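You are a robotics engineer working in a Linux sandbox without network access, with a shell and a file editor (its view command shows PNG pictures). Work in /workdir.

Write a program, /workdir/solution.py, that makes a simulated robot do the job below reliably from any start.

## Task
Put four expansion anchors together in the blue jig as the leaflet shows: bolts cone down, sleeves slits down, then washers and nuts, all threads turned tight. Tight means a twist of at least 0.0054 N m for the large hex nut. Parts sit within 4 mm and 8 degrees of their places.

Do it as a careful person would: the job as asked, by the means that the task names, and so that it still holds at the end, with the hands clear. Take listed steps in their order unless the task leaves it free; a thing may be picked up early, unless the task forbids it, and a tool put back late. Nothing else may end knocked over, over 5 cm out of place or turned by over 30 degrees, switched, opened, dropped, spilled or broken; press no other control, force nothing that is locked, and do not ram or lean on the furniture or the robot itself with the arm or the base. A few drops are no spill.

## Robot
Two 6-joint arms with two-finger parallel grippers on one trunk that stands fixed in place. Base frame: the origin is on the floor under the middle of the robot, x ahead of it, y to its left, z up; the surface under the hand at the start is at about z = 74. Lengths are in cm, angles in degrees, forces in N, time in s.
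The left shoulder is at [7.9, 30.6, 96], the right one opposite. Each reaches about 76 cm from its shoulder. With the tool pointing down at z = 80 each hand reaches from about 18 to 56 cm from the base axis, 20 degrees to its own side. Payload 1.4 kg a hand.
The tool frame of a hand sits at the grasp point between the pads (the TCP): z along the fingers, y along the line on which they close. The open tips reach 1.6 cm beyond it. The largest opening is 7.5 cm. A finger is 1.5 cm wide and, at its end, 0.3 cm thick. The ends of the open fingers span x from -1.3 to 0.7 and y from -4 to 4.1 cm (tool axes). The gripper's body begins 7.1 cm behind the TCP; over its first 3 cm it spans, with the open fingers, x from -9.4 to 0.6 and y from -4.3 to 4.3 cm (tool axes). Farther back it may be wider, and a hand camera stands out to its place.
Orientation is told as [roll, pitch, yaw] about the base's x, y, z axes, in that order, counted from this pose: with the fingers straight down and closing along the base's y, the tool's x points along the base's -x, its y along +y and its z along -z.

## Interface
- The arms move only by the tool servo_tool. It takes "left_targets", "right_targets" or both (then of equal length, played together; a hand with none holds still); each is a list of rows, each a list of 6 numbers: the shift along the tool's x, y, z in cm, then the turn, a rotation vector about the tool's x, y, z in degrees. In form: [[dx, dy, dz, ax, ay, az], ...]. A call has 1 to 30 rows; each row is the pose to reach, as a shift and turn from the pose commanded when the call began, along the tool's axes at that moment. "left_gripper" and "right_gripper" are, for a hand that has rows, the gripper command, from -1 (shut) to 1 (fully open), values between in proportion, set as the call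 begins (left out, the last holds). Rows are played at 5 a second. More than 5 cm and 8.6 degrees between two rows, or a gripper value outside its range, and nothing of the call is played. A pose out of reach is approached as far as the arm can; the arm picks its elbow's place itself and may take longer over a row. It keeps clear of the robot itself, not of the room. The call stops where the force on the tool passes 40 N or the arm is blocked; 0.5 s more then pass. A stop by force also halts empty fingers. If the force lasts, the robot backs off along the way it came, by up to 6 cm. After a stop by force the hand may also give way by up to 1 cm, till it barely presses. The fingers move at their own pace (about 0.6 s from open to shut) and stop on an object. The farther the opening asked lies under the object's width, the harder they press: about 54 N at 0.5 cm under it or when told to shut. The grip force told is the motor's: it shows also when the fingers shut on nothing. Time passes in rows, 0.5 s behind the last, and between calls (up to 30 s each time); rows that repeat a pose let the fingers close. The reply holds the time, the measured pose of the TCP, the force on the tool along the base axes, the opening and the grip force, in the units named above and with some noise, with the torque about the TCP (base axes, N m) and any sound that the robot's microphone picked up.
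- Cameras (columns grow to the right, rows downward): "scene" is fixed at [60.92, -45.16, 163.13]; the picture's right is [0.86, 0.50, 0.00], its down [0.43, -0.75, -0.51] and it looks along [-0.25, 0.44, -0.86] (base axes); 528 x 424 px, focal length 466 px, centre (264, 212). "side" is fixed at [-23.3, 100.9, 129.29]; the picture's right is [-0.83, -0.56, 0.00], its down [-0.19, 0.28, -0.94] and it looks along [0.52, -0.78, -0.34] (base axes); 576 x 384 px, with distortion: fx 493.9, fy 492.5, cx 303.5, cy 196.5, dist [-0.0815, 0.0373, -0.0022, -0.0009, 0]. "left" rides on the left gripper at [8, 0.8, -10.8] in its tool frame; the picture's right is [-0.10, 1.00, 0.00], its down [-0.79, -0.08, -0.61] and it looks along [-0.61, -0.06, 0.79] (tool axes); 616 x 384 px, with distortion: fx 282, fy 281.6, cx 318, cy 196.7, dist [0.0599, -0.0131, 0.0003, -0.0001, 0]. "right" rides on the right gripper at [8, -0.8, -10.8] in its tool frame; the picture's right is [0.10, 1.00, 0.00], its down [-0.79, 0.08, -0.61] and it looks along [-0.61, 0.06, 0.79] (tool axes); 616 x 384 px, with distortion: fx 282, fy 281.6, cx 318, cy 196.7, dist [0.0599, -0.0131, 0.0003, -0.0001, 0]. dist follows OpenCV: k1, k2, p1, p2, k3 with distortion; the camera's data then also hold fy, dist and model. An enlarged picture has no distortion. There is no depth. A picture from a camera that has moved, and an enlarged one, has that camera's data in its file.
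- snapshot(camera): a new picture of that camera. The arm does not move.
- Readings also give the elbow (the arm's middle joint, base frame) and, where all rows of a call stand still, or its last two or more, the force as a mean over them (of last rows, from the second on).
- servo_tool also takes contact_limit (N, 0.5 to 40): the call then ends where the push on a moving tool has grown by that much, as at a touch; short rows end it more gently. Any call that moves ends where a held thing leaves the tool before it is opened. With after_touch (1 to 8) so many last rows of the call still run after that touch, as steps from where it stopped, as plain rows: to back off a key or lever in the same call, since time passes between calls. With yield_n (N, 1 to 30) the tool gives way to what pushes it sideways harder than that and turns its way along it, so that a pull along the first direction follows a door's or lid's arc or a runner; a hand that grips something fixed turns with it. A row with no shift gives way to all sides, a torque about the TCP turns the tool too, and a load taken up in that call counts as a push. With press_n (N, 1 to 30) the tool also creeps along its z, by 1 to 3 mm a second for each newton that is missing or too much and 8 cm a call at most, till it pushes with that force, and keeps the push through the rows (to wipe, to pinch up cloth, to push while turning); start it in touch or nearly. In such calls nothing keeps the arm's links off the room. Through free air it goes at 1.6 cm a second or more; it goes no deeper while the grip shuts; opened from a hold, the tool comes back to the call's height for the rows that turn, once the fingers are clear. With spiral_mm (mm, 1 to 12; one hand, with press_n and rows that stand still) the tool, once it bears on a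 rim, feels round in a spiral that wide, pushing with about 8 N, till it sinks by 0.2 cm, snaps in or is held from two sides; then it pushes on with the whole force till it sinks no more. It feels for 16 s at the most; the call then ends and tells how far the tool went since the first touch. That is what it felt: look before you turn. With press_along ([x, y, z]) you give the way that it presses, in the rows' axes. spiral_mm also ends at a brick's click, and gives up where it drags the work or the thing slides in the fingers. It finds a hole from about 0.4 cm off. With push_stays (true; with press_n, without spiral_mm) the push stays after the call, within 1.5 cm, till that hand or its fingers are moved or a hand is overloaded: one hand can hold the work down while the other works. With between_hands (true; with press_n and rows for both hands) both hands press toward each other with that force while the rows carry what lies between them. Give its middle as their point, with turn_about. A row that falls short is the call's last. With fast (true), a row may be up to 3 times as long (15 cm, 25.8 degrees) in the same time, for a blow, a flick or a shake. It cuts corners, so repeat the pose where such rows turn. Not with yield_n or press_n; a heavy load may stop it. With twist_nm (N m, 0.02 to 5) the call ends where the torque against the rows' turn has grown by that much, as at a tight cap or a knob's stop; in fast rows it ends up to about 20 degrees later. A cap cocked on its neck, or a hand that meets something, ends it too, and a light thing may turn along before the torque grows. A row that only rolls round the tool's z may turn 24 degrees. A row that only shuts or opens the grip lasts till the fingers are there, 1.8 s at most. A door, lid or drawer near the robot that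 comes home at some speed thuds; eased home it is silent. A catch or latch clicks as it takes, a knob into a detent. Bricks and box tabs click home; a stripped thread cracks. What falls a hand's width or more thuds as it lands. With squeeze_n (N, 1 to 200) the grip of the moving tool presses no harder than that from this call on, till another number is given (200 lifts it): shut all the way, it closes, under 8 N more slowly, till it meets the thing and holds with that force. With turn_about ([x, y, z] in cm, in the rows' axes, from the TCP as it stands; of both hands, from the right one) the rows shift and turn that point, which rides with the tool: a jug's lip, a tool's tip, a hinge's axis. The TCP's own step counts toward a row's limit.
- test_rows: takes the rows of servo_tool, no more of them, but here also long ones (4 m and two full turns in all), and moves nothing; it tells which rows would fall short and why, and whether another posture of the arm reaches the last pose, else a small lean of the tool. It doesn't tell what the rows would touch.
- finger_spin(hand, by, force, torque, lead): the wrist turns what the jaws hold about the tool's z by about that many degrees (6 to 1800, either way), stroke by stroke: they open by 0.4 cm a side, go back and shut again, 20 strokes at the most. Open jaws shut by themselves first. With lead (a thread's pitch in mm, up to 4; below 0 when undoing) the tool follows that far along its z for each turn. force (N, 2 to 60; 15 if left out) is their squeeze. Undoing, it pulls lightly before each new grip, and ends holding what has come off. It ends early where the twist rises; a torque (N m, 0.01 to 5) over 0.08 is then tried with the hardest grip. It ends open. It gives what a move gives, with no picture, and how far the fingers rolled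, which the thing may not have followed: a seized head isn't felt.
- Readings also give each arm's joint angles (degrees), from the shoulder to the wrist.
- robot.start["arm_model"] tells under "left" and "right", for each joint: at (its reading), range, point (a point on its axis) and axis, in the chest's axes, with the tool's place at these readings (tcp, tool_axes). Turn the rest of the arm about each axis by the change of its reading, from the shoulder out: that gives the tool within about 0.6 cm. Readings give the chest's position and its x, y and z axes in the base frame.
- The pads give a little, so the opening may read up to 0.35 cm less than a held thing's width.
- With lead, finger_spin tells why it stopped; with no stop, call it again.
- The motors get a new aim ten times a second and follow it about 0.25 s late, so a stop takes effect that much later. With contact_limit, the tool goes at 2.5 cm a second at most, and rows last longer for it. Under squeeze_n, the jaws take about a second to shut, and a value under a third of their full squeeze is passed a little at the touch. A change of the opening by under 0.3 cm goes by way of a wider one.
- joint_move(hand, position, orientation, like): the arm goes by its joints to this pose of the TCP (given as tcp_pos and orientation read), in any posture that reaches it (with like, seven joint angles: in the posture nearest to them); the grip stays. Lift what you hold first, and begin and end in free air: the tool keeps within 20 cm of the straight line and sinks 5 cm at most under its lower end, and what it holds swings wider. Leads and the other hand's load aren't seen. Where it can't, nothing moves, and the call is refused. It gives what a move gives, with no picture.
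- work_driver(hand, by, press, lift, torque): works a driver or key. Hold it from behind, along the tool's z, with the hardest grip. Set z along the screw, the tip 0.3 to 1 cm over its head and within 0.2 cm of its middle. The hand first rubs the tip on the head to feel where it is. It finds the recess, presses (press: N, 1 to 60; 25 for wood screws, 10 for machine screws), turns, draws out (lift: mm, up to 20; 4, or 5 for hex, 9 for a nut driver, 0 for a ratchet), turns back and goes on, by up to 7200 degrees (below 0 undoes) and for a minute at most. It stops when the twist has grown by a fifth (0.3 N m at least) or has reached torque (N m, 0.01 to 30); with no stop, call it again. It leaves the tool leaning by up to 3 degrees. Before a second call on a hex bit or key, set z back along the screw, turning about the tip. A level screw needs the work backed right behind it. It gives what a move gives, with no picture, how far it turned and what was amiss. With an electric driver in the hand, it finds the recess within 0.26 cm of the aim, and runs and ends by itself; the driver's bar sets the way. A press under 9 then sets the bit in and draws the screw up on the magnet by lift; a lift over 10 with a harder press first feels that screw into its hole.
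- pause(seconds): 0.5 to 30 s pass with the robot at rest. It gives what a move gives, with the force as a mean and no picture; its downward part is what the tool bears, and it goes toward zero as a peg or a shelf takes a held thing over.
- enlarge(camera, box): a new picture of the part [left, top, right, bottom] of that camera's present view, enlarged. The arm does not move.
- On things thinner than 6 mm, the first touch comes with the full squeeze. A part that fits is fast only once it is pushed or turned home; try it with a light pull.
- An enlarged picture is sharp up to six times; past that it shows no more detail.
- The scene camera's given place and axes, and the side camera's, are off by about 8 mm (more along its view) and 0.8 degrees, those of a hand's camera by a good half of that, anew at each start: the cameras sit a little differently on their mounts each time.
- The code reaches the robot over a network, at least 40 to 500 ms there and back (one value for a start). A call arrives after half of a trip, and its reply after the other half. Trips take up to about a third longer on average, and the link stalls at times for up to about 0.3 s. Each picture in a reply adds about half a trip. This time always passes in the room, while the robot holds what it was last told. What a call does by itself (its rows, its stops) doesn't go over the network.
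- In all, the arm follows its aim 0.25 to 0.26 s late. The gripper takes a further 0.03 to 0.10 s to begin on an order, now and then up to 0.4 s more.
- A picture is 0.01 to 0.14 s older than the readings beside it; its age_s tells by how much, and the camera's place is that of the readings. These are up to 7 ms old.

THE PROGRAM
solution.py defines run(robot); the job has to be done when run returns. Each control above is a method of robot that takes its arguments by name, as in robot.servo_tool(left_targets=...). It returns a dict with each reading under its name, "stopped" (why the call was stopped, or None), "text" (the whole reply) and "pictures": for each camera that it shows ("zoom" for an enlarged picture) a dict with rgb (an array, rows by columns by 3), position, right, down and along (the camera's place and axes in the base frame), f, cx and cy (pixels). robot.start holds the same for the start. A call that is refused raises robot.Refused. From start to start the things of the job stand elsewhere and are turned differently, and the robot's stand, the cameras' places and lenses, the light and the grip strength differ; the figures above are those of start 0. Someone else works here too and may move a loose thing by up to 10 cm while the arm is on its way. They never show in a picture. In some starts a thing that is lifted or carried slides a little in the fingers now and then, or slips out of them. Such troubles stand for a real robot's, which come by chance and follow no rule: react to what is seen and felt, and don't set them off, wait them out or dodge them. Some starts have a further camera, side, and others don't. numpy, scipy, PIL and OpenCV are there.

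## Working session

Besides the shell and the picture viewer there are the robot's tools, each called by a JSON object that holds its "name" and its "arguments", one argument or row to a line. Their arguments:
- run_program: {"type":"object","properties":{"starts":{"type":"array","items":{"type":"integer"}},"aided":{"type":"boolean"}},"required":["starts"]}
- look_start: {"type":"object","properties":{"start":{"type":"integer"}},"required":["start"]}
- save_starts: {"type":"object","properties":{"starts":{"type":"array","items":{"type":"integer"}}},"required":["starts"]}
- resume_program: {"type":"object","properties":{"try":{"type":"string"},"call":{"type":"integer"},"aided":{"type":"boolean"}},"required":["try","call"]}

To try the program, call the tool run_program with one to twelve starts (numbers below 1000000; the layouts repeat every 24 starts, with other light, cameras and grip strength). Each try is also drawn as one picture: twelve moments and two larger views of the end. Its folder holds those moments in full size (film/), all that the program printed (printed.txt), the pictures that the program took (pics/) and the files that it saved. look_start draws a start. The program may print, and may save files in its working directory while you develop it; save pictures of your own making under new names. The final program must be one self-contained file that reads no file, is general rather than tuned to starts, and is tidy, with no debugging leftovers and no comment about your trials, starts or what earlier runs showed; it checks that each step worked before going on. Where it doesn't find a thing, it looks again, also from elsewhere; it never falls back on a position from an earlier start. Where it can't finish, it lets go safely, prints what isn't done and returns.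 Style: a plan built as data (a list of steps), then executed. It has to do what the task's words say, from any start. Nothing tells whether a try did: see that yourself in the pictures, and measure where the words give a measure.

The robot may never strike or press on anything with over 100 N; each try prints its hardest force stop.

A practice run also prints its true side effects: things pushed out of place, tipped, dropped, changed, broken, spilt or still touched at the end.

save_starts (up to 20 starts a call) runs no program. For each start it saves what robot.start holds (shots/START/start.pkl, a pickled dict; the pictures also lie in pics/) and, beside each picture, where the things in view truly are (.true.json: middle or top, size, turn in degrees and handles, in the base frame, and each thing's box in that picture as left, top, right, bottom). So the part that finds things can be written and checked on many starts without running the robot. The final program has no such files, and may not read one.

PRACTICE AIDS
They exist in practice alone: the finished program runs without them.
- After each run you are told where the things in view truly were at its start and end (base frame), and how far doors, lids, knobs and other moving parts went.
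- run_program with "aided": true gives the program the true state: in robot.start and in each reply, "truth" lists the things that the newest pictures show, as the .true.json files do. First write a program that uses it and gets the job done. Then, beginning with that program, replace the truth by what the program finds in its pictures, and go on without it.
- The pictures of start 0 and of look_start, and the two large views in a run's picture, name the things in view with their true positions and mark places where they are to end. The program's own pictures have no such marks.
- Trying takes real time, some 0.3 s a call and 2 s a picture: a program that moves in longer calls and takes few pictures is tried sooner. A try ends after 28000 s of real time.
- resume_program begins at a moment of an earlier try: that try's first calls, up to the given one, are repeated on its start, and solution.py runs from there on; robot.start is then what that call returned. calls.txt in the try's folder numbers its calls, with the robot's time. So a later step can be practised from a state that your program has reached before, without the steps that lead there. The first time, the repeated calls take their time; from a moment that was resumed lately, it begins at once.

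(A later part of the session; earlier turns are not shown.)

```bash
cd /workdir; mkdir -p dev; cat > dev/list.py <<'E'
import json,pickle,glob,numpy as np
for s in range(24):
    d=pickle.load(open(f'shots/{s}/start.pkl','rb'))
    th={}
    for f in glob.glob(f'shots/{s}/pics/*.true.json'):
        for t in json.load(open(f))['things']:
            th[(t['name'],tuple(t['centre']))]=t
    print('== start',s,list(d['pictures']),d['left_tcp_pos'],d['right_tcp_pos'],d['chest position'], d['pictures']['scene']['position'],d['pictures']['scene']['f'],d['pictures']['scene']['rgb'].shape, d['pictures']['left']['f'],d['pictures']['left']['rgb'].shape)
    names=sorted(set(k[0] for k in th))
    for n in names:
        ts=[t for k,t in sorted(th.items()) if k[0]==n]
        print('  ',n,ts[0]['size'],ts[0]['foot_top_z'],' | '.join(f"{t['centre'][0]},{t['centre'][1]} y{t['yaw']:.0f} t{t['tilt']}" for t in ts))
E
python3 dev/list.py
python3 -c "
from PIL import Image
for k in range(2):
    im=Image.new('RGB',(528*4,424*3))
    for i in range(12):
        a=Image.open(f'shots/{k*12+i}/pics/000_scene.png').resize((528,424)); im.paste(a,(i%4*528,i//4*424))
    im.save(f'dev/scenes{k}.png')
"
```

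```text
== start 0 ['scene', 'right', 'left', 'side'] [30.35, 38.51, 96.77] [30.62, -24.95, 103.18] [-0.01, -0.01, 96.01] [ 60.92 -45.16 163.13] 466.3 (424, 528, 3) 282.0 (384, 616, 3)
   blue anchor jig [26.0, 5.0, 3.4] [74.0, 77.4] 38.5,7.4 y14 t0
   large cone bolt [1.6, 1.6, 9.0] [75.1, 76.9] 40.1,31.3 y4 t90 | 44.6,31.6 y-176 t90 | 48.9,31.9 y4 t90 | 53.3,32.2 y4 t90
   large hex nut [1.9, 2.2, 1.0] [74.0, 75.0] 34.5,-28.7 y-110 t0 | 35.8,-8.5 y117 t0 | 43.3,-36.4 y-78 t0
   large washer [2.4, 2.3, 0.2] [75.3, 75.5] 45.8,-29.9 y-90 t0 | 45.8,-25.3 y-90 t0 | 45.8,-20.7 y-90 t0 | 45.8,-16.1 y-90 t0
   long slit sleeve [1.6, 1.6, 6.6] [74.4, 81.0] 51.8,-29.9 y-30 t0 | 51.8,-25.3 y-50 t0 | 51.8,-20.7 y-70 t0 | 51.8,-16.1 y-90 t0
== start 1 ['scene', 'right', 'left', 'side'] [31.98, 23.1, 99.35] [26.45, -6.69, 96.95] [0.0, 0.01, 96.01] [ 61.28 -32.54 162.29] 432.3 (424, 528, 3) 282.0 (384, 616, 3)
   blue anchor jig [26.0, 5.0, 3.4] [74.0, 77.4] 36.3,37.2 y177 t0
   large cone bolt [1.6, 1.6, 9.0] [75.1, 76.9] 39.8,54.5 y3 t90 | 44.3,54.8 y-176 t90 | 48.6,55.0 y3 t90 | 52.9,55.3 y3 t90
   large hex nut [1.9, 2.2, 1.0] [74.0, 75.0] 36.0,15.3 y28 t0 | 37.8,-18.8 y173 t0 | 38.3,26.6 y-14 t0
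   large washer [2.4, 2.3, 0.2] [75.3, 75.5] 45.0,4.2 y-88 t0 | 45.2,-0.4 y-88 t0 | 45.3,-5.0 y-88 t0 | 45.4,-9.6 y-88 t0
   long slit sleeve [1.6, 1.6, 6.6] [74.4, 81.0] 51.0,4.4 y-88 t0 | 51.2,-0.2 y-68 t0 | 51.3,-4.8 y-48 t0 | 51.4,-9.4 y-28 t0
== start 2 ['scene', 'right', 'left', 'side'] [32.34, 8.74, 97.13] [32.82, -21.86, 96.98] [-0.01, -0.01, 96.0] [ 65.46  75.98 140.39] 441.7 (424, 528, 3) 282.0 (384, 616, 3)
   blue anchor jig [26.0, 5.0, 3.4] [74.0, 77.4] 42.1,12.0 y94 t0
   large cone bolt [1.6, 1.6, 9.0] [75.1, 76.9] 34.8,43.5 y-1 t90 | 39.3,43.4 y179 t90 | 43.6,43.3 y-1 t90 | 48.0,43.2 y-1 t90
   large hex nut [1.9, 2.2, 1.0] [74.0, 75.0] 29.5,-8.1 y-94 t0 | 30.7,2.1 y-22 t0 | 52.1,-14.9 y168 t0
   large washer [2.4, 2.3, 0.2] [75.3, 75.5] 40.8,-19.9 y-90 t0 | 40.8,-15.3 y-90 t0 | 40.8,-10.7 y-90 t0 | 40.8,-6.1 y-90 t0
   long slit sleeve [1.6, 1.6, 6.6] [74.4, 81.0] 46.8,-19.9 y-30 t0 | 46.8,-15.3 y-50 t0 | 46.8,-10.7 y-70 t0 | 46.8,-6.1 y-90 t0
== start 3 ['scene', 'right', 'left', 'side'] [26.68, 45.35, 101.61] [25.48, -47.06, 96.94] [-0.01, 0.01, 96.01] [ 73.85  94.64 181.09] 582.5 (424, 528, 3) 282.0 (384, 616, 3)
   blue anchor jig [26.0, 5.0, 3.4] [74.0, 77.4] 38.9,18.4 y-84 t0
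   large cone bolt [1.6, 1.6, 9.0] [75.1, 76.9] 44.3,45.5 y-3 t90 | 48.9,45.3 y178 t90 | 53.1,45.1 y-3 t90 | 57.5,44.9 y-3 t90
   large hex nut [1.9, 2.2, 1.0] [74.0, 75.0] 53.2,2.2 y26 t0 | 55.1,16.1 y13 t0 | 63.6,-8.8 y146 t0
   large washer [2.4, 2.3, 0.2] [75.3, 75.5] 49.4,-20.0 y-93 t0 | 49.6,-15.4 y-93 t0 | 49.8,-10.8 y-93 t0 | 50.0,-6.2 y-93 t0
   long slit sleeve [1.6, 1.6, 6.6] [74.4, 81.0] 55.3,-20.2 y-33 t0 | 55.6,-15.6 y-53 t0 | 55.8,-11.0 y-73 t0 | 56.0,-6.5 y-93 t0
== start 4 ['scene', 'right', 'left', 'side'] [31.46, 10.86, 97.02] [24.07, -48.46, 96.85] [-0.01, -0.0, 96.01] [-24.05  56.47 142.98] 496.0 (424, 528, 3) 282.0 (384, 616, 3)
   blue anchor jig [26.0, 5.0, 3.4] [74.0, 77.4] 35.8,17.9 y-33 t0
   large cone bolt [1.6, 1.6, 9.0] [75.1, 76.9] 34.4,40.9 y-5 t90 | 39.0,40.5 y176 t90 | 43.2,40.2 y-5 t90 | 47.6,39.8 y-5 t90
   large hex nut [1.9, 2.2, 1.0] [74.0, 75.0] 25.9,0.3 y-14 t0 | 46.3,2.6 y126 t0 | 52.5,-24.3 y23 t0
   large washer [2.4, 2.3, 0.2] [75.3, 75.5] 40.8,-24.9 y-90 t0 | 40.8,-20.3 y-90 t0 | 40.8,-15.7 y-90 t0 | 40.8,-11.1 y-90 t0
   long slit sleeve [1.6, 1.6, 6.6] [74.4, 81.0] 46.8,-24.9 y-30 t0 | 46.8,-20.3 y-50 t0 | 46.8,-15.7 y-70 t0 | 46.8,-11.1 y-90 t0
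== start 5 ['scene', 'right', 'left', 'side'] [27.74, 18.5, 102.85] [27.69, -44.07, 99.87] [-0.01, -0.01, 95.99] [ 58.01  23.55 187.56] 546.2 (424, 528, 3) 282.0 (384, 616, 3)
   blue anchor jig [26.0, 5.0, 3.4] [74.0, 77.4] 32.3,21.4 y-75 t0
   large cone bolt [1.6, 1.6, 9.0] [75.1, 76.9] 39.4,50.6 y-2 t90 | 43.9,50.5 y178 t90 | 48.2,50.3 y-2 t90 | 52.6,50.2 y-2 t90
   large hex nut [1.9, 2.2, 1.0] [74.0, 75.0] 39.2,-19.6 y-90 t0 | 47.9,15.1 y-48 t0 | 49.0,19.7 y169 t0
   large washer [2.4, 2.3, 0.2] [75.3, 75.5] 46.3,-14.9 y-90 t0 | 46.3,-10.3 y-90 t0 | 46.3,-5.7 y-90 t0 | 46.3,-1.1 y-90 t0
   long slit sleeve [1.6, 1.6, 6.6] [74.4, 81.0] 52.3,-14.9 y-30 t0 | 52.3,-10.3 y-50 t0 | 52.3,-5.7 y-70 t0 | 52.3,-1.1 y-90 t0
== start 6 ['scene', 'right', 'left', 'side'] [25.02, 47.6, 96.94] [31.35, -11.46, 96.99] [0.01, 0.0, 96.0] [-12.87 -28.44 139.48] 538.9 (424, 528, 3) 282.0 (384, 616, 3)
   blue anchor jig [26.0, 5.0, 3.4] [74.0, 77.4] 42.1,23.5 y142 t0
   large cone bolt [1.6, 1.6, 9.0] [75.1, 76.9] 39.4,50.2 y-11 t90 | 43.9,49.4 y170 t90 | 48.1,48.6 y-11 t90 | 52.4,47.8 y-11 t90
   large hex nut [1.9, 2.2, 1.0] [74.0, 75.0] 24.5,-2.2 y158 t0 | 32.4,-1.9 y-108 t0 | 38.7,5.4 y-28 t0
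   large washer [2.4, 2.3, 0.2] [75.3, 75.5] 45.8,-14.9 y-90 t0 | 45.8,-10.3 y-90 t0 | 45.8,-5.7 y-90 t0 | 45.8,-1.1 y-90 t0
   long slit sleeve [1.6, 1.6, 6.6] [74.4, 81.0] 51.8,-14.9 y-30 t0 | 51.8,-10.3 y-50 t0 | 51.8,-5.7 y-70 t0 | 51.8,-1.1 y-90 t0
== start 7 ['scene', 'right', 'left', 'side'] [24.76, 47.74, 96.87] [27.22, -44.54, 96.66] [-0.0, -0.0, 96.0] [ 40.39 110.83 169.31] 582.5 (424, 528, 3) 282.0 (384, 616, 3)
   blue anchor jig [26.0, 5.0, 3.4] [74.0, 77.4] 35.3,28.1 y173 t0
   large cone bolt [1.6, 1.6, 9.0] [75.1, 76.9] 39.0,46.1 y0 t90 | 43.5,46.1 y-180 t90 | 47.8,46.1 y0 t90 | 52.2,46.2 y0 t90
   large hex nut [1.9, 2.2, 1.0] [74.0, 75.0] 31.3,-12.9 y-66 t0 | 32.9,-19.6 y113 t0 | 52.1,15.9 y-102 t0
   large washer [2.4, 2.3, 0.2] [75.3, 75.5] 46.5,-19.0 y-92 t0 | 46.7,-14.4 y-92 t0 | 46.8,-9.8 y-92 t0 | 46.9,-5.2 y-92 t0
   long slit sleeve [1.6, 1.6, 6.6] [74.4, 81.0] 52.5,-19.2 y-32 t0 | 52.7,-14.6 y-52 t0 | 52.8,-10.0 y-72 t0 | 52.9,-5.4 y-92 t0
== start 8 ['scene', 'right', 'left', 'side'] [29.57, 15.56, 99.96] [30.86, -12.49, 96.96] [0.01, 0.0, 96.0] [ 11.6   76.46 149.03] 539.0 (424, 528, 3) 282.0 (384, 616, 3)
   blue anchor jig [26.0, 5.0, 3.4] [74.0, 77.4] 42.7,29.9 y170 t0
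   large cone bolt [1.6, 1.6, 9.0] [75.1, 76.9] 44.1,49.0 y0 t90 | 48.7,49.0 y-180 t90 | 52.9,49.0 y0 t90 | 57.3,49.0 y0 t90
   large hex nut [1.9, 2.2, 1.0] [74.0, 75.0] 36.5,-9.2 y-131 t0 | 44.8,11.7 y1 t0 | 59.2,8.5 y92 t0
   large washer [2.4, 2.3, 0.2] [75.3, 75.5] 50.4,-0.3 y-85 t0 | 50.8,-4.8 y-85 t0 | 51.2,-9.4 y-85 t0 | 51.6,-14.0 y-85 t0
   long slit sleeve [1.6, 1.6, 6.6] [74.4, 81.0] 56.3,0.3 y-85 t0 | 56.8,-4.3 y-65 t0 | 57.2,-8.9 y-45 t0 | 57.6,-13.4 y-25 t0
== start 9 ['scene', 'right', 'left', 'side'] [27.25, 44.65, 98.78] [28.57, -17.28, 99.13] [0.0, 0.01, 96.0] [ 85.45 -34.07 140.25] 503.7 (424, 528, 3) 282.0 (384, 616, 3)
   blue anchor jig [26.0, 5.0, 3.4] [74.0, 77.4] 34.5,12.2 y180 t0
   large cone bolt [1.6, 1.6, 9.0] [75.1, 76.9] 39.2,46.4 y6 t90 | 43.8,46.9 y-174 t90 | 48.0,47.4 y6 t90 | 52.4,47.8 y6 t90
   large hex nut [1.9, 2.2, 1.0] [74.0, 75.0] 30.9,-13.2 y-13 t0 | 36.0,32.8 y40 t0 | 52.6,15.4 y-174 t0
   large washer [2.4, 2.3, 0.2] [75.3, 75.5] 45.8,-14.9 y-90 t0 | 45.8,-10.3 y-90 t0 | 45.8,-5.7 y-90 t0 | 45.8,-1.1 y-90 t0
   long slit sleeve [1.6, 1.6, 6.6] [74.4, 81.0] 51.8,-14.9 y-30 t0 | 51.8,-10.3 y-50 t0 | 51.8,-5.7 y-70 t0 | 51.8,-1.1 y-90 t0
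== start 10 ['scene', 'right', 'left', 'side'] [31.28, 11.52, 97.0] [30.34, -13.71, 101.18] [0.0, -0.02, 96.0] [ 16.95  88.81 134.88] 509.5 (424, 528, 3) 282.0 (384, 616, 3)
   blue anchor jig [26.0, 5.0, 3.4] [74.0, 77.4] 39.7,11.4 y-168 t0
   large cone bolt [1.6, 1.6, 9.0] [75.1, 76.9] 39.9,47.4 y2 t90 | 44.4,47.6 y-178 t90 | 48.7,47.7 y2 t90 | 53.1,47.9 y2 t90
   large hex nut [1.9, 2.2, 1.0] [74.0, 75.0] 26.7,-19.6 y0 t0 | 31.9,1.2 y81 t0 | 60.4,-14.5 y-85 t0
   large washer [2.4, 2.3, 0.2] [75.3, 75.5] 45.8,-14.9 y-90 t0 | 45.8,-10.3 y-90 t0 | 45.8,-5.7 y-90 t0 | 45.8,-1.1 y-90 t0
   long slit sleeve [1.6, 1.6, 6.6] [74.4, 81.0] 51.8,-14.9 y-30 t0 | 51.8,-10.3 y-50 t0 | 51.8,-5.7 y-70 t0 | 51.8,-1.1 y-90 t0
== start 11 ['scene', 'right', 'left', 'side'] [28.0, 43.57, 96.94] [29.22, -16.05, 101.89] [0.0, 0.01, 95.99] [ 15.45 -31.86 160.47] 479.6 (424, 528, 3) 282.0 (384, 616, 3)
   blue anchor jig [26.0, 5.0, 3.4] [74.0, 77.4] 50.7,8.2 y78 t0
   large cone bolt [1.6, 1.6, 9.0] [75.1, 76.9] 43.9,37.7 y-7 t90 | 48.4,37.2 y173 t90 | 52.6,36.7 y-7 t90 | 57.0,36.1 y-7 t90
   large hex nut [1.9, 2.2, 1.0] [74.0, 75.0] 30.9,3.9 y-122 t0 | 35.6,-14.4 y101 t0 | 38.4,12.6 y92 t0
   large washer [2.4, 2.3, 0.2] [75.3, 75.5] 50.8,-24.9 y-90 t0 | 50.8,-20.3 y-90 t0 | 50.8,-15.7 y-90 t0 | 50.8,-11.1 y-90 t0
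   long slit sleeve [1.6, 1.6, 6.6] [74.4, 81.0] 56.8,-24.9 y-30 t0 | 56.8,-20.3 y-50 t0 | 56.8,-15.7 y-70 t0 | 56.8,-11.1 y-90 t0
== start 12 ['scene', 'right', 'left', 'side'] [27.85, 44.35, 96.92] [30.16, -14.23, 99.89] [-0.0, 0.0, 96.01] [ 16.63  15.14 180.03] 544.5 (424, 528, 3) 282.0 (384, 616, 3)
   blue anchor jig [26.0, 5.0, 3.4] [74.0, 77.4] 29.8,-5.1 y92 t0
   large cone bolt [1.6, 1.6, 9.0] [75.1, 76.9] 39.7,48.2 y1 t90 | 44.2,48.3 y-179 t90 | 48.5,48.3 y1 t90 | 52.9,48.4 y1 t90
   large hex nut [1.9, 2.2, 1.0] [74.0, 75.0] 40.6,8.8 y77 t0 | 50.3,3.9 y-17 t0 | 53.2,11.6 y42 t0
   large washer [2.4, 2.3, 0.2] [75.3, 75.5] 45.8,-14.9 y-90 t0 | 45.8,-10.3 y-90 t0 | 45.8,-5.7 y-90 t0 | 45.8,-1.1 y-90 t0
   long slit sleeve [1.6, 1.6, 6.6] [74.4, 81.0] 51.8,-14.9 y-30 t0 | 51.8,-10.3 y-50 t0 | 51.8,-5.7 y-70 t0 | 51.8,-1.1 y-90 t0
== start 13 ['scene', 'right', 'left', 'side'] [26.95, 4.18, 97.06] [31.06, -24.38, 97.0] [-0.01, -0.01, 95.99] [ 13.35  53.28 165.96] 494.9 (424, 528, 3) 282.0 (384, 616, 3)
   blue anchor jig [26.0, 5.0, 3.4] [74.0, 77.4] 41.6,18.0 y-148 t0
   large cone bolt [1.6, 1.6, 9.0] [75.1, 76.9] 45.1,41.2 y2 t90 | 49.6,41.4 y-178 t90 | 53.9,41.5 y2 t90 | 58.3,41.6 y2 t90
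   large hex nut [1.9, 2.2, 1.0] [74.0, 75.0] 33.5,-15.2 y-124 t0 | 48.2,6.0 y-27 t0 | 62.1,-26.0 y-46 t0
   large washer [2.4, 2.3, 0.2] [75.3, 75.5] 50.5,-24.5 y-90 t0 | 50.5,-19.9 y-90 t0 | 50.5,-15.3 y-90 t0 | 50.5,-10.7 y-90 t0
   long slit sleeve [1.6, 1.6, 6.6] [74.4, 81.0] 56.5,-24.4 y-30 t0 | 56.5,-19.8 y-50 t0 | 56.5,-15.2 y-70 t0 | 56.5,-10.6 y-90 t0
== start 14 ['scene', 'right', 'left', 'side'] [28.85, 42.02, 96.86] [30.84, -24.6, 97.01] [0.01, 0.01, 96.0] [ 84.2   59.68 140.73] 469.5 (424, 528, 3) 282.0 (384, 616, 3)
   blue anchor jig [26.0, 5.0, 3.4] [74.0, 77.4] 37.4,21.1 y-4 t0
   large cone bolt [1.6, 1.6, 9.0] [75.1, 76.9] 39.5,37.7 y-2 t90 | 44.0,37.5 y178 t90 | 48.3,37.3 y-2 t90 | 52.7,37.2 y-2 t90
   large hex nut [1.9, 2.2, 1.0] [74.0, 75.0] 29.3,-26.4 y-39 t0 | 36.8,-0.3 y91 t0 | 50.4,8.2 y0 t0
   large washer [2.4, 2.3, 0.2] [75.3, 75.5] 45.8,-24.9 y-90 t0 | 45.8,-20.3 y-90 t0 | 45.8,-15.7 y-90 t0 | 45.8,-11.1 y-90 t0
   long slit sleeve [1.6, 1.6, 6.6] [74.4, 81.0] 51.8,-24.9 y-30 t0 | 51.8,-20.3 y-50 t0 | 51.8,-15.7 y-70 t0 | 51.8,-11.1 y-90 t0
== start 15 ['scene', 'right', 'left', 'side'] [30.29, 13.87, 101.21] [26.83, -45.15, 102.1] [-0.0, -0.01, 95.99] [ 68.48  98.53 183.49] 582.5 (424, 528, 3) 282.0 (384, 616, 3)
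   blue anchor jig [26.0, 5.0, 3.4] [74.0, 77.4] 37.5,17.3 y90 t0
   large cone bolt [1.6, 1.6, 9.0] [75.1, 76.9] 44.3,47.5 y4 t90 | 48.8,47.8 y-176 t90 | 53.1,48.2 y4 t90 | 57.5,48.5 y4 t90
   large hex nut [1.9, 2.2, 1.0] [74.0, 75.0] 46.4,14.2 y131 t0 | 48.8,-22.9 y-119 t0 | 58.2,11.5 y-169 t0
   large washer [2.4, 2.3, 0.2] [75.3, 75.5] 49.9,-5.9 y-89 t0 | 49.9,-1.3 y-89 t0 | 50.0,-15.1 y-89 t0 | 50.0,-10.5 y-89 t0
   long slit sleeve [1.6, 1.6, 6.6] [74.4, 81.0] 55.9,-5.8 y-69 t0 | 55.9,-1.2 y-89 t0 | 56.0,-15.0 y-29 t0 | 56.0,-10.4 y-49 t0
== start 16 ['scene', 'right', 'left', 'side'] [30.49, 38.24, 96.73] [31.95, -27.8, 96.97] [-0.03, 0.0, 96.0] [ 65.72 -49.09 161.76] 453.3 (424, 528, 3) 282.0 (384, 616, 3)
   blue anchor jig [26.0, 5.0, 3.4] [74.0, 77.4] 37.0,1.9 y125 t0
   large cone bolt [1.6, 1.6, 9.0] [75.1, 76.9] 45.0,33.8 y4 t90 | 49.5,34.1 y-176 t90 | 53.8,34.3 y4 t90 | 58.2,34.6 y4 t90
   large hex nut [1.9, 2.2, 1.0] [74.4, 75.4] 42.8,-31.7 y51 t0 | 52.4,-1.6 y-42 t0 | 65.9,-22.4 y86 t0
   large washer [2.4, 2.3, 0.2] [75.3, 75.5] 50.8,-29.9 y-90 t0 | 50.8,-25.3 y-90 t0 | 50.8,-20.7 y-90 t0 | 50.8,-16.1 y-90 t0
   long slit sleeve [1.6, 1.6, 6.6] [74.4, 81.0] 56.8,-29.9 y-30 t0 | 56.8,-25.3 y-50 t0 | 56.8,-20.7 y-70 t0 | 56.8,-16.1 y-90 t0
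== start 17 ['scene', 'right', 'left', 'side'] [31.66, 10.65, 97.03] [29.9, -14.6, 100.66] [-0.01, 0.0, 95.99] [ 62.57 100.26 177.11] 582.5 (424, 528, 3) 282.0 (384, 616, 3)
   blue anchor jig [26.0, 5.0, 3.4] [74.0, 77.4] 41.7,14.8 y-167 t0
   large cone bolt [1.6, 1.6, 9.0] [75.1, 76.9] 43.9,46.7 y-3 t90 | 48.4,46.5 y177 t90 | 52.7,46.2 y-3 t90 | 57.1,46.0 y-3 t90
   large hex nut [1.9, 2.2, 1.0] [74.0, 75.0] 41.1,-26.0 y-35 t0 | 44.2,4.5 y138 t0 | 64.7,-10.6 y16 t0
   large washer [2.4, 2.3, 0.2] [75.3, 75.5] 51.0,-4.8 y-87 t0 | 51.2,-9.4 y-87 t0 | 51.4,-14.0 y-87 t0 | 51.6,-18.6 y-87 t0
   long slit sleeve [1.6, 1.6, 6.6] [74.4, 81.0] 56.9,-4.5 y-87 t0 | 57.2,-9.1 y-67 t0 | 57.4,-13.7 y-47 t0 | 57.6,-18.3 y-27 t0
== start 18 ['scene', 'right', 'left', 'side'] [27.76, 44.2, 96.75] [33.79, -20.32, 96.98] [0.0, -0.0, 95.99] [ 83.14 -45.25 138.71] 443.7 (424, 528, 3) 282.0 (384, 616, 3)
   blue anchor jig [26.0, 5.0, 3.4] [74.0, 77.4] 33.7,15.9 y-114 t0
   large cone bolt [1.6, 1.6, 9.0] [75.1, 76.9] 39.5,41.4 y2 t90 | 44.1,41.6 y-178 t90 | 48.3,41.8 y2 t90 | 52.7,42.0 y2 t90
   large hex nut [1.9, 2.2, 1.0] [74.0, 75.0] 28.5,-8.6 y-106 t0 | 40.5,0.5 y90 t0 | 57.4,-20.7 y22 t0
   large washer [2.4, 2.3, 0.2] [75.3, 75.5] 44.5,-19.8 y-90 t0 | 44.5,-15.2 y-90 t0 | 44.5,-10.6 y-90 t0 | 44.5,-6.0 y-90 t0
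   long slit sleeve [1.6, 1.6, 6.6] [74.4, 81.0] 50.5,-19.8 y-30 t0 | 50.5,-15.2 y-50 t0 | 50.5,-10.6 y-70 t0 | 50.5,-6.0 y-90 t0
== start 19 ['scene', 'right', 'left', 'side'] [30.96, 12.27, 97.03] [24.15, -48.44, 100.03] [-0.02, 0.01, 95.99] [ 21.8   75.52 143.66] 552.1 (424, 528, 3) 282.0 (384, 616, 3)
   blue anchor jig [26.0, 5.0, 3.4] [74.0, 77.4] 40.2,17.8 y-169 t0
   large cone bolt [1.6, 1.6, 9.0] [75.1, 76.9] 44.6,37.2 y2 t90 | 49.2,37.3 y-178 t90 | 53.4,37.5 y2 t90 | 57.8,37.7 y2 t90
   large hex nut [1.9, 2.2, 1.0] [74.0, 75.0] 29.4,-9.6 y-56 t0 | 47.5,-1.6 y102 t0 | 54.9,6.6 y-154 t0
   large washer [2.4, 2.3, 0.2] [75.3, 75.5] 50.8,-24.9 y-90 t0 | 50.8,-20.3 y-90 t0 | 50.8,-15.7 y-90 t0 | 50.8,-11.1 y-90 t0
   long slit sleeve [1.6, 1.6, 6.6] [74.4, 81.0] 56.8,-24.9 y-30 t0 | 56.8,-20.3 y-50 t0 | 56.8,-15.7 y-70 t0 | 56.8,-11.1 y-90 t0
== start 20 ['scene', 'right', 'left', 'side'] [29.0, 42.16, 99.68] [32.78, -21.64, 96.96] [-0.0, -0.0, 96.0] [ 21.88  25.54 174.3 ] 526.8 (424, 528, 3) 282.0 (384, 616, 3)
   blue anchor jig [26.0, 5.0, 3.4] [74.0, 77.4] 40.6,6.5 y-16 t0
   large cone bolt [1.6, 1.6, 9.0] [75.1, 76.9] 38.8,37.7 y0 t90 | 43.3,37.7 y180 t90 | 47.6,37.7 y0 t90 | 52.0,37.6 y0 t90
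   large hex nut [1.9, 2.2, 1.0] [74.0, 75.0] 29.8,-25.7 y150 t0 | 43.9,20.3 y-135 t0 | 47.3,-2.6 y-149 t0
   large washer [2.4, 2.3, 0.2] [75.3, 75.5] 45.8,-24.9 y-90 t0 | 45.8,-20.3 y-90 t0 | 45.8,-15.7 y-90 t0 | 45.8,-11.1 y-90 t0
   long slit sleeve [1.6, 1.6, 6.6] [74.4, 81.0] 51.8,-24.9 y-30 t0 | 51.8,-20.3 y-50 t0 | 51.8,-15.7 y-70 t0 | 51.8,-11.1 y-90 t0
== start 21 ['scene', 'right', 'left', 'side'] [27.41, 44.75, 96.8] [33.96, -20.1, 96.99] [0.01, -0.0, 95.98] [ 62.91 -35.85 158.73] 443.1 (424, 528, 3) 282.0 (384, 616, 3)
   blue anchor jig [26.0, 5.0, 3.4] [74.0, 77.4] 30.2,20.6 y129 t0
   large cone bolt [1.6, 1.6, 9.0] [75.1, 76.9] 40.6,46.2 y-2 t90 | 45.1,46.0 y178 t90 | 49.4,45.9 y-2 t90 | 53.8,45.8 y-2 t90
   large hex nut [1.9, 2.2, 1.0] [74.0, 75.0] 49.5,5.5 y60 t0 | 57.3,-13.0 y-165 t0 | 64.6,-12.4 y-16 t0
   large washer [2.4, 2.3, 0.2] [75.3, 75.5] 45.8,-19.9 y-90 t0 | 45.8,-15.3 y-90 t0 | 45.8,-10.7 y-90 t0 | 45.8,-6.1 y-90 t0
   long slit sleeve [1.6, 1.6, 6.6] [74.4, 81.0] 51.8,-19.9 y-30 t0 | 51.8,-15.3 y-50 t0 | 51.8,-10.7 y-70 t0 | 51.8,-6.1 y-90 t0
== start 22 ['scene', 'right', 'left', 'side'] [35.8, 30.55, 96.95] [29.42, -41.28, 99.02] [-0.0, -0.02, 95.99] [ -9.45  78.37 143.06] 522.7 (424, 528, 3) 282.0 (384, 616, 3)
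   blue anchor jig [26.0, 5.0, 3.4] [74.0, 77.4] 38.8,27.7 y103 t0
   large cone bolt [1.6, 1.6, 9.0] [75.1, 76.9] 34.5,55.8 y-1 t90 | 39.0,55.7 y179 t90 | 43.3,55.7 y-1 t90 | 47.7,55.6 y-1 t90
   large hex nut [1.9, 2.2, 1.0] [74.0, 75.0] 24.2,-9.1 y64 t0 | 26.2,19.9 y-110 t0 | 48.4,31.8 y50 t0
   large washer [2.4, 2.3, 0.2] [75.3, 75.5] 40.2,3.8 y-88 t0 | 40.4,-0.7 y-88 t0 | 40.5,-5.3 y-88 t0 | 40.7,-9.9 y-88 t0
   long slit sleeve [1.6, 1.6, 6.6] [74.4, 81.0] 46.2,4.1 y-88 t0 | 46.4,-0.5 y-68 t0 | 46.5,-5.1 y-48 t0 | 46.7,-9.7 y-28 t0
== start 23 ['scene', 'right', 'left', 'side'] [33.46, 20.85, 99.08] [31.19, -11.86, 96.99] [0.01, 0.01, 95.99] [ -5.13  74.2  139.6 ] 536.5 (424, 528, 3) 282.0 (384, 616, 3)
   blue anchor jig [26.0, 5.0, 3.4] [74.0, 77.4] 42.6,24.5 y81 t0
   large cone bolt [1.6, 1.6, 9.0] [75.1, 76.9] 39.1,49.0 y0 t90 | 43.7,49.0 y-180 t90 | 47.9,49.0 y0 t90 | 52.3,49.0 y0 t90
   large hex nut [1.9, 2.2, 1.0] [74.0, 75.0] 30.7,23.9 y8 t0 | 43.7,4.5 y9 t0 | 55.9,5.5 y117 t0
   large washer [2.4, 2.3, 0.2] [75.3, 75.5] 45.8,-14.9 y-90 t0 | 45.8,-10.3 y-90 t0 | 45.8,-5.7 y-90 t0 | 45.8,-1.1 y-90 t0
   long slit sleeve [1.6, 1.6, 6.6] [74.4, 81.0] 51.8,-14.9 y-30 t0 | 51.8,-10.3 y-50 t0 | 51.8,-5.7 y-70 t0 | 51.8,-1.1 y-90 t0
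```

View /workdir/dev/scenes0.png

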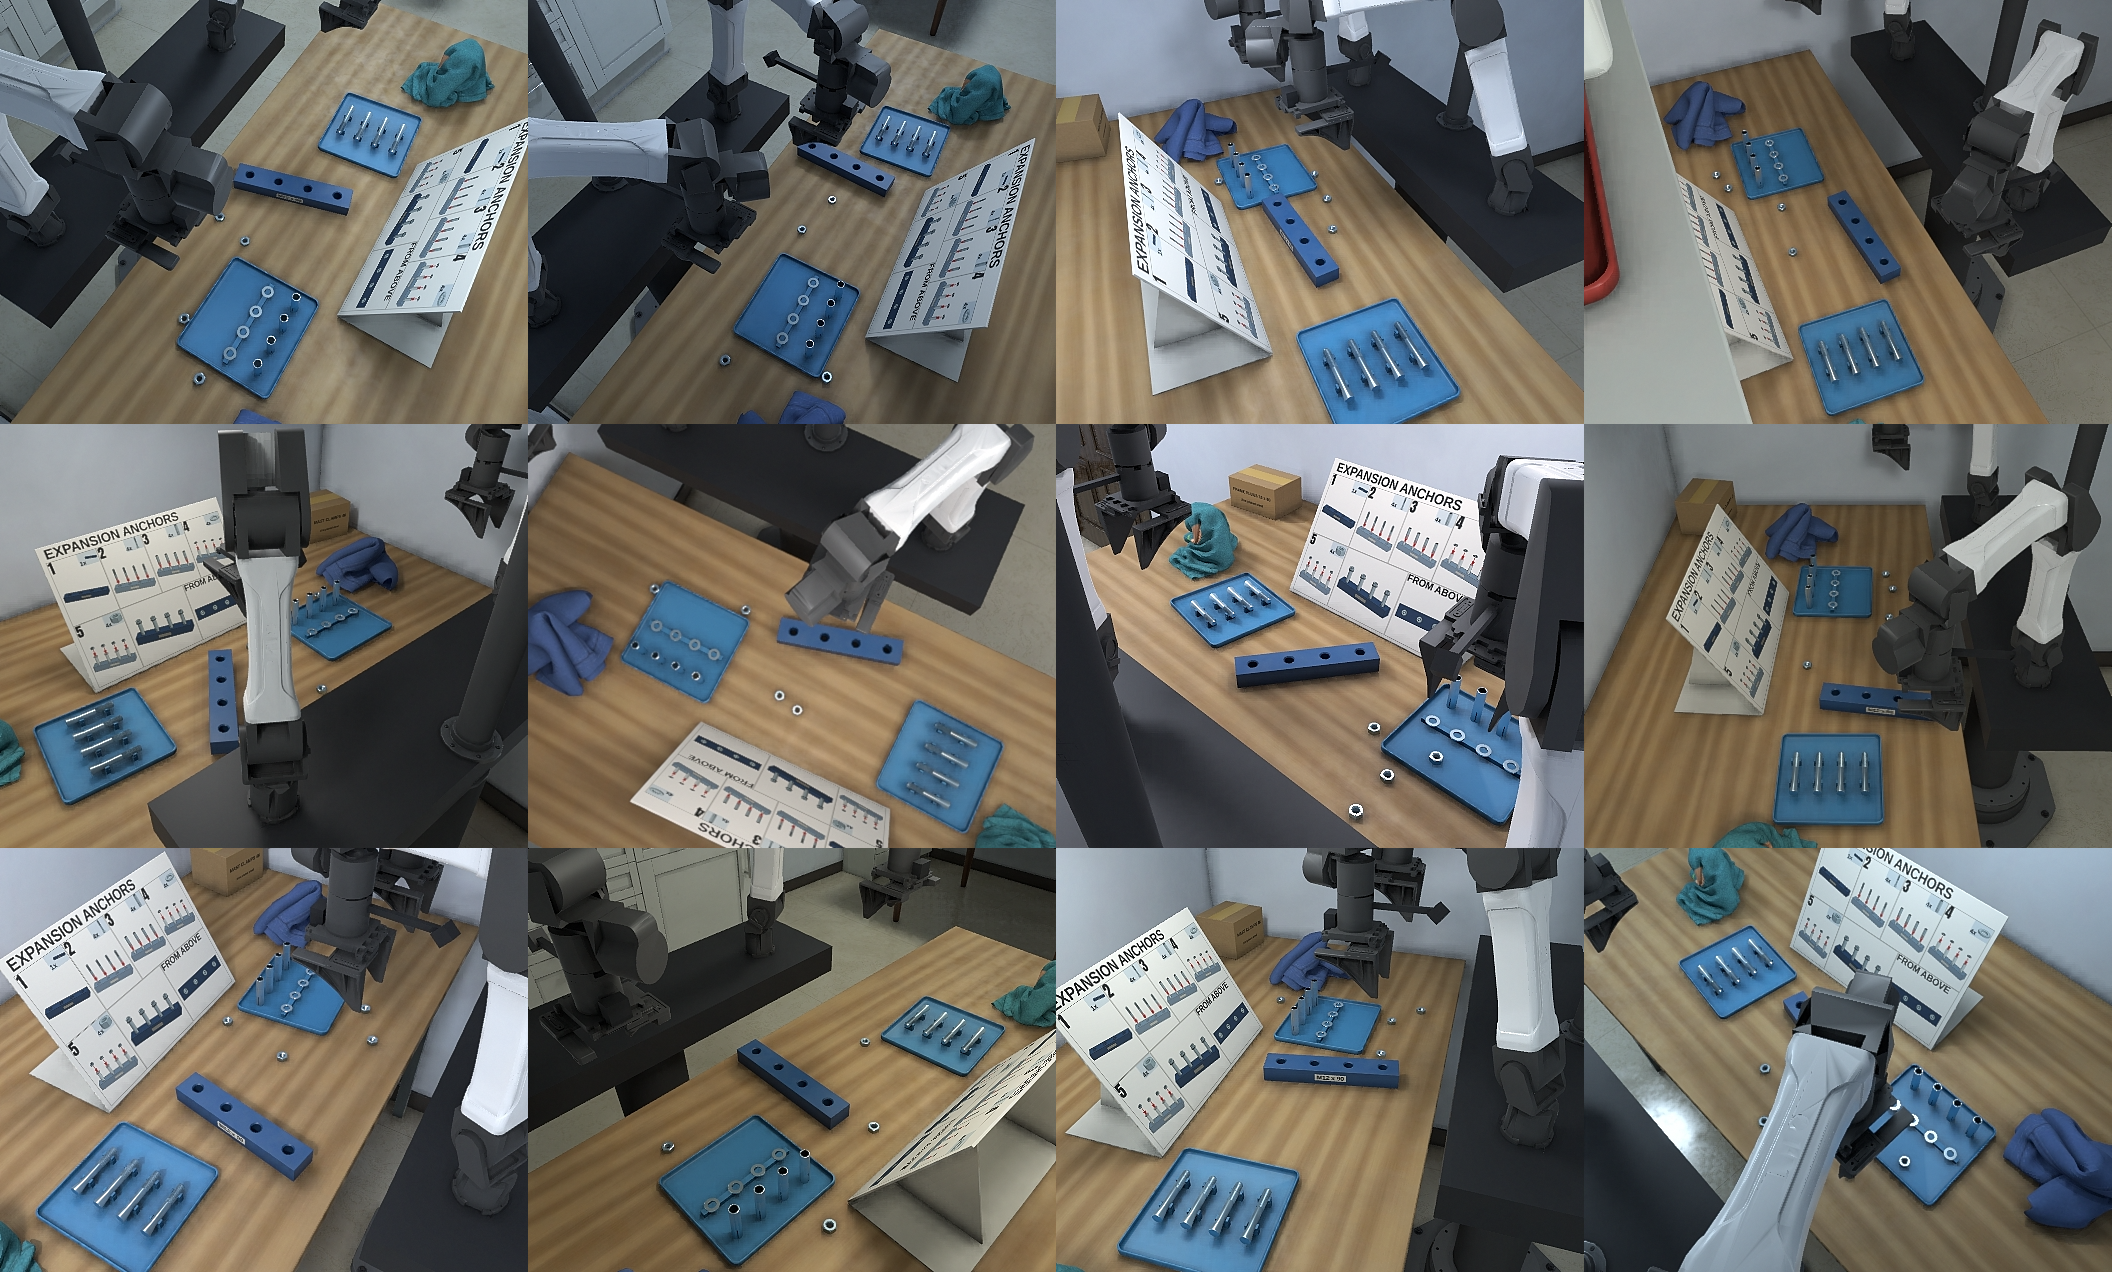

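View /workdir/dev/scenes1.png

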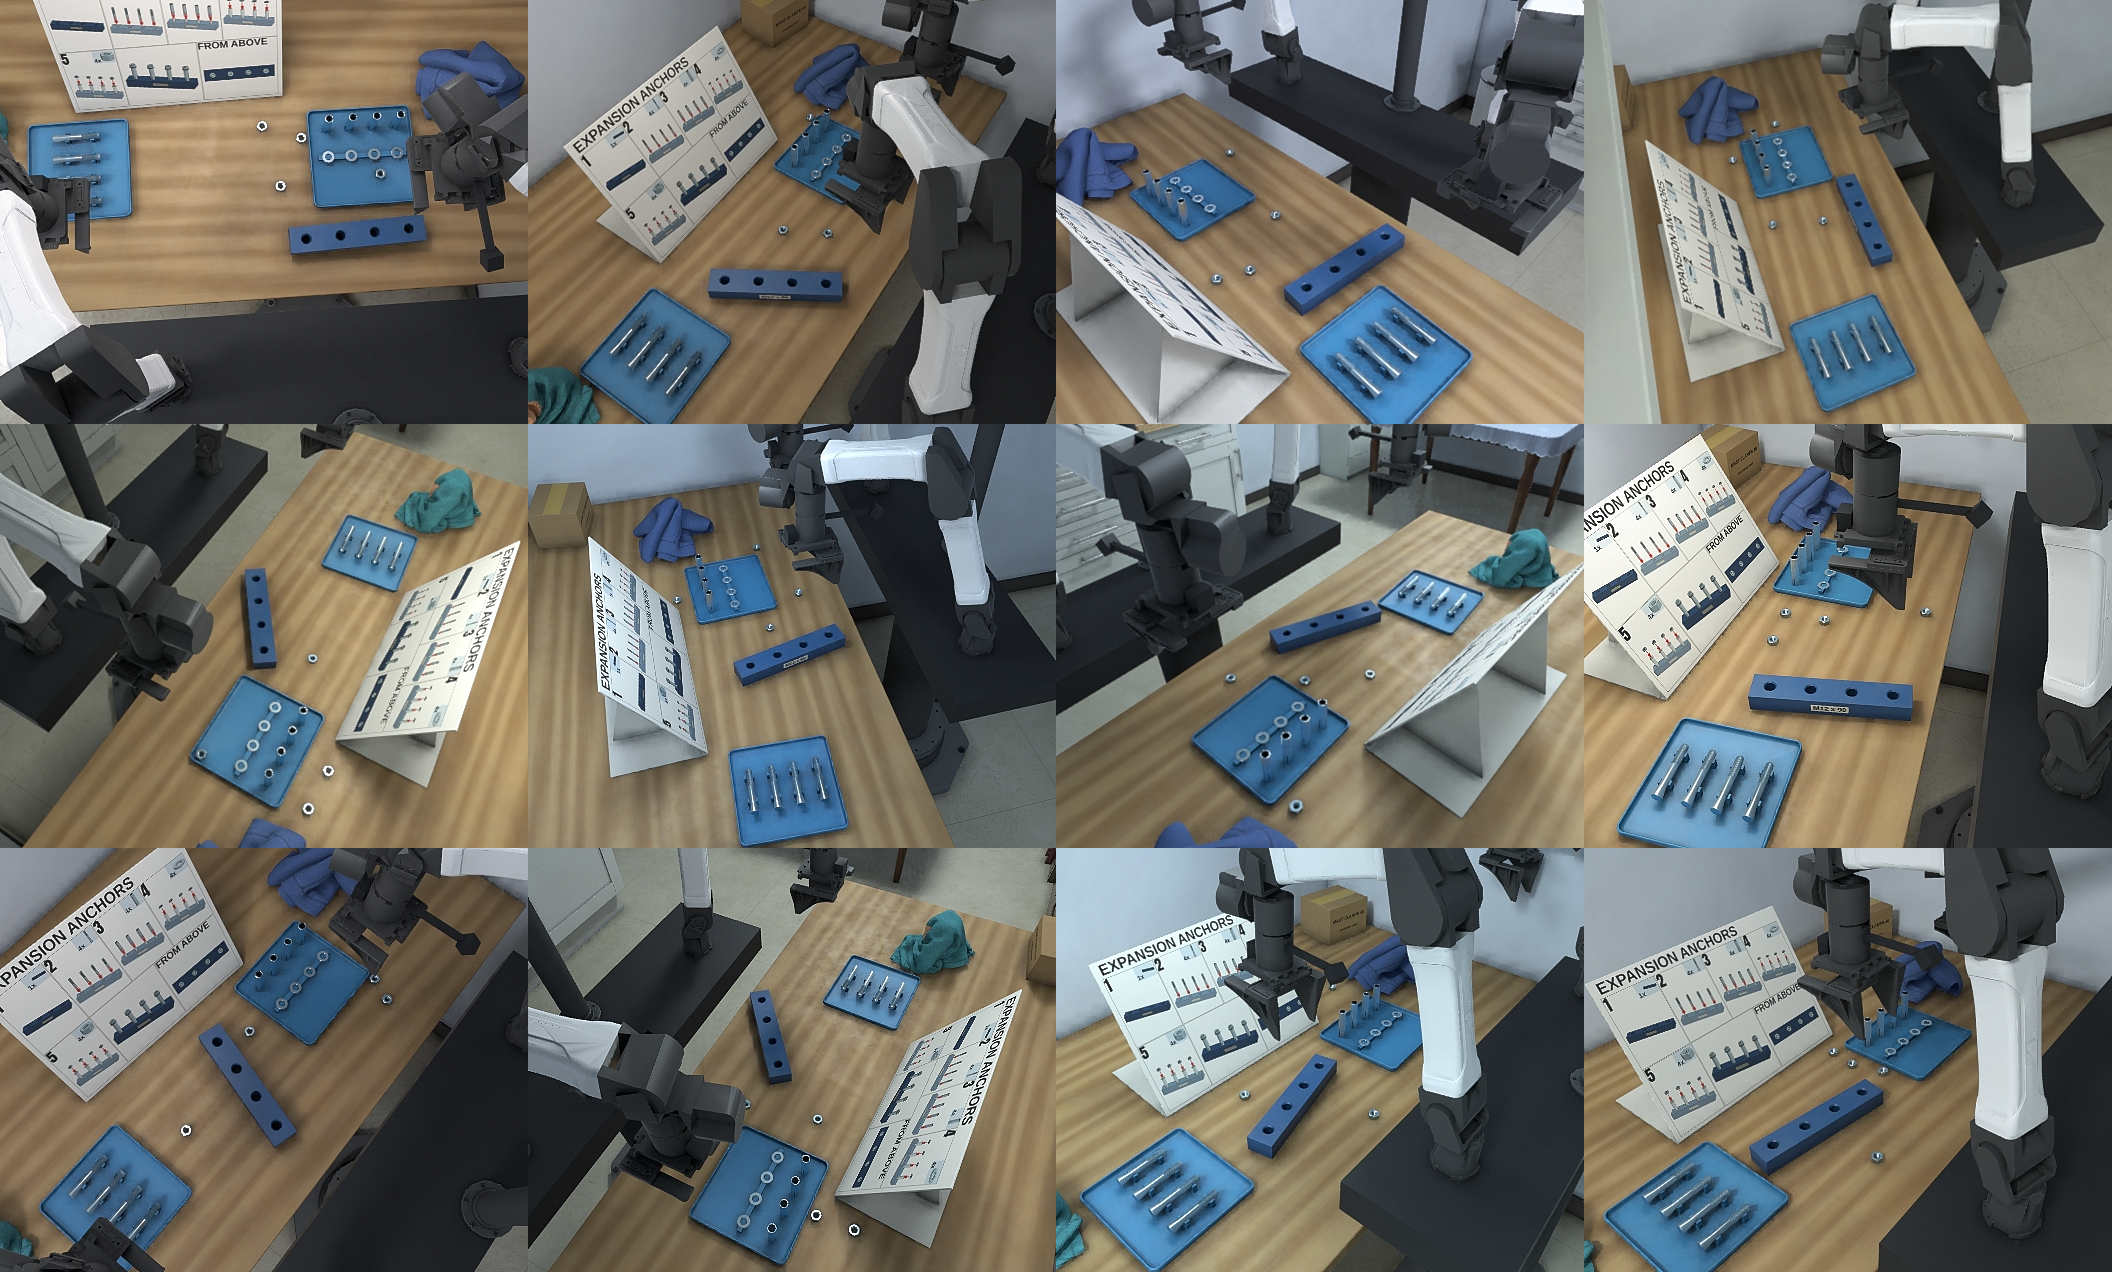

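```bash
cd /workdir; cat > solution.py <<'E'
import numpy as np, time
def run(robot):
    print([m for m in dir(robot) if not m.startswith('_')])
    for box in ([0,0,250,270],[0,20,140,170],[100,0,240,140],[30,150,180,270],[120,90,240,200],[30,270,220,424],[230,80,350,200],[160,210,330,340]):
        t=time.time()
        r=robot.enlarge(camera='scene',box=box)
        print(time.time()-t, r['text'], {k:(v if k!='rgb' else v.shape) for k,v in r['pictures']['zoom'].items()})
    print(r.keys())
    print(r.get('truth'))
    r=robot.snapshot(camera='left')
    print(r['text'])
    r=robot.enlarge(camera='left',box=[200,100,400,300])
    print(r['text'], {k:(v if k!='rgb' else v.shape) for k,v in r['pictures']['zoom'].items()})
    r=robot.servo_tool(left_targets=[[0,0,0,0,0,0]]*3,left_gripper=-1)
    print(r['text'], list(r['pictures']))
    print(r.get('truth'))
    r=robot.snapshot(camera='left')
E
```

```text
(no output)
```

{"name": "run_program", "arguments": {
  "starts": [8],
  "aided": true
}}

```text
start 8: the program ran to its end; ended at 8 s after 12 calls; force stops 0; side effects: none; picture: runs/003_start8/film.png
truly, at the start (base frame, cm): blue anchor jig middle [42.7, 29.9, 75.7], turned 170.0 degrees; large cone bolt middle [44.1, 49.0, 76.0], turned 0.0 degrees; long slit sleeve middle [56.3, 0.3, 77.7], turned -85.0 degrees; large washer middle [50.4, -0.3, 75.4], turned -85.0 degrees; large cone bolt middle [48.7, 49.0, 76.0], turned -180.0 degrees; long slit sleeve middle [56.8, -4.3, 77.7], turned -65.0 degrees; large washer middle [50.8, -4.8, 75.4], turned -85.0 degrees; large cone bolt middle [52.9, 49.0, 76.0], turned 0.0 degrees; long slit sleeve middle [57.2, -8.9, 77.7], turned -45.0 degrees; large washer middle [51.2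, -9.4, 75.4], turned -85.0 degrees; large cone bolt middle [57.3, 49.0, 76.0], turned 0.0 degrees; long slit sleeve middle [57.6, -13.4, 77.7], turned -25.0 degrees; large washer middle [51.6, -14.0, 75.4], turned -85.0 degrees; large hex nut middle [44.8, 11.7, 74.5], turned 1.0 degrees; large hex nut middle [59.2, 8.5, 74.5], turned 92.0 degrees; large hex nut middle [36.5, -9.2, 74.5], turned -131.0 degrees
truly, at the end (base frame, cm): blue anchor jig middle [42.7, 29.9, 75.7], turned 170.0 degrees; large cone bolt middle [44.1, 49.0, 76.0], turned 0.0 degrees; long slit sleeve middle [56.3, 0.3, 77.7], turned -85.0 degrees; large washer middle [50.4, -0.3, 75.4], turned -85.0 degrees; large cone bolt middle [48.7, 49.0, 76.0], turned -180.0 degrees; long slit sleeve middle [56.8, -4.3, 77.7], turned -65.0 degrees; large washer middle [50.8, -4.8, 75.4], turned -85.0 degrees; large cone bolt middle [52.9, 49.0, 76.0], turned 0.0 degrees; long slit sleeve middle [57.2, -8.9, 77.7], turned -45.0 degrees; large washer middle [51.2, -9.4, 75.4], turned -85.0 degrees; large cone bolt middle [57.3, 49.0, 76.0], turned 0.0 degrees; long slit sleeve middle [57.6, -13.4, 77.7], turned -25.0 degrees; large washer middle [51.6, -14.0, 75.4], turned -85.0 degrees; large hex nut middle [44.8, 11.7, 74.5], turned 1.0 degrees; large hex nut middle [59.2, 8.5, 74.5], turned 92.0 degrees; large hex nut middle [36.5, -9.2, 74.5], turned -131.0 degrees
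.01, -0.01]
right_finger_gap: 7.52
right_gripper_force: 0.0
right_joint angles: [30.8, 15.3, 0.0, 89.6, 75.3, 89.8, 30.7]
right_elbow: [13.88, -25.51, 121.34]
left joints allow a turn about the tool's z of: [150.0, -90.0]
chest position: [0.01, 0.0, 96.0]
chest axes: [[1.0, 0.0, 0.0], [0.0, 1.0, 0.0], [0.0, 0.0, 1.0]] []
[{'name': 'blue anchor jig', 'centre': [42.7, 29.9, 75.7], 'size': [26.0, 5.0, 3.4], 'yaw': 170.0, 'tilt': 0, 'foot_top_z': [74.0, 77.4]}, {'name': 'large cone bolt', 'centre': [44.1, 49.0, 76.0], 'size': [1.6, 1.6, 9.0], 'yaw': 0.0, 'tilt': 90, 'foot_top_z': [75.1, 76.9]}, {'name': 'long slit sleeve', 'centre': [56.3, 0.3, 77.7], 'size': [1.6, 1.6, 6.6], 'yaw': -85.0, 'tilt': 0, 'foot_top_z': [74.4, 81.0]}, {'name': 'large washer', 'centre': [50.4, -0.3, 75.4], 'size': [2.4, 2.3, 0.2], 'yaw': -85.0, 'tilt': 0, 'foot_top_z': [75.3, 75.5]}, {'name': 'large cone bolt', 'centre': [48.7, 49.0, 76.0], 'size': [1.6, 1.6, 9.0], 'yaw': -180.0, 'tilt': 90, 'foot_top_z': [75.1, 76.9]}, {'name': 'long slit sleeve', 'centre': [56.8, -4.3, 77.7], 'size': [1.6, 1.6, 6.6], 'yaw': -65.0, 'tilt': 0, 'foot_top_z': [74.4, 81.0]}, {'name': 'large washer', 'centre': [50.8, -4.8, 75.4], 'size': [2.4, 2.3, 0.2], 'yaw': -85.0, 'tilt': 0, 'foot_top_z': [75.3, 75.5]}, {'name': 'large cone bolt', 'centre': [52.9, 49.0, 76.0], 'size': [1.6, 1.6, 9.0], 'yaw': 0.0, 'tilt': 90, 'foot_top_z': [75.1, 76.9]}, {'name': 'long slit sleeve', 'centre': [57.2, -8.9, 77.7], 'size': [1.6, 1.6, 6.6], 'yaw': -45.0, 'tilt': 0, 'foot_top_z': [74.4, 81.0]}, {'name': 'large washer', 'centre': [51.2, -9.4, 75.4], 'size': [2.4, 2.3, 0.2], 'yaw': -85.0, 'tilt': 0, 'foot_top_z': [75.3, 75.5]}, {'name': 'large cone bolt', 'centre': [57.3, 49.0, 76.0], 'size': [1.6, 1.6, 9.0], 'yaw': 0.0, 'tilt': 90, 'foot_top_z':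 [75.1, 76.9]}, {'name': 'long slit sleeve', 'centre': [57.6, -13.4, 77.7], 'size': [1.6, 1.6, 6.6], 'yaw': -25.0, 'tilt': 0, 'foot_top_z': [74.4, 81.0]}, {'name': 'large washer', 'centre': [51.6, -14.0, 75.4], 'size': [2.4, 2.3, 0.2], 'yaw': -85.0, 'tilt': 0, 'foot_top_z': [75.3, 75.5]}, {'name': 'large hex nut', 'centre': [44.8, 11.7, 74.5], 'size': [1.9, 2.2, 1.0], 'yaw': 1.0, 'tilt': 0, 'foot_top_z': [74.0, 75.0]}, {'name': 'large hex nut', 'centre': [59.2, 8.5, 74.5], 'size': [1.9, 2.2, 1.0], 'yaw': 92.0, 'tilt': 0, 'foot_top_z': [74.0, 75.0]}, {'name': 'large hex nut', 'centre': [36.5, -9.2, 74.5], 'size': [1.9, 2.2, 1.0], 'yaw': -131.0, 'tilt': 0, 'foot_top_z': [74.0, 75.0]}]
```

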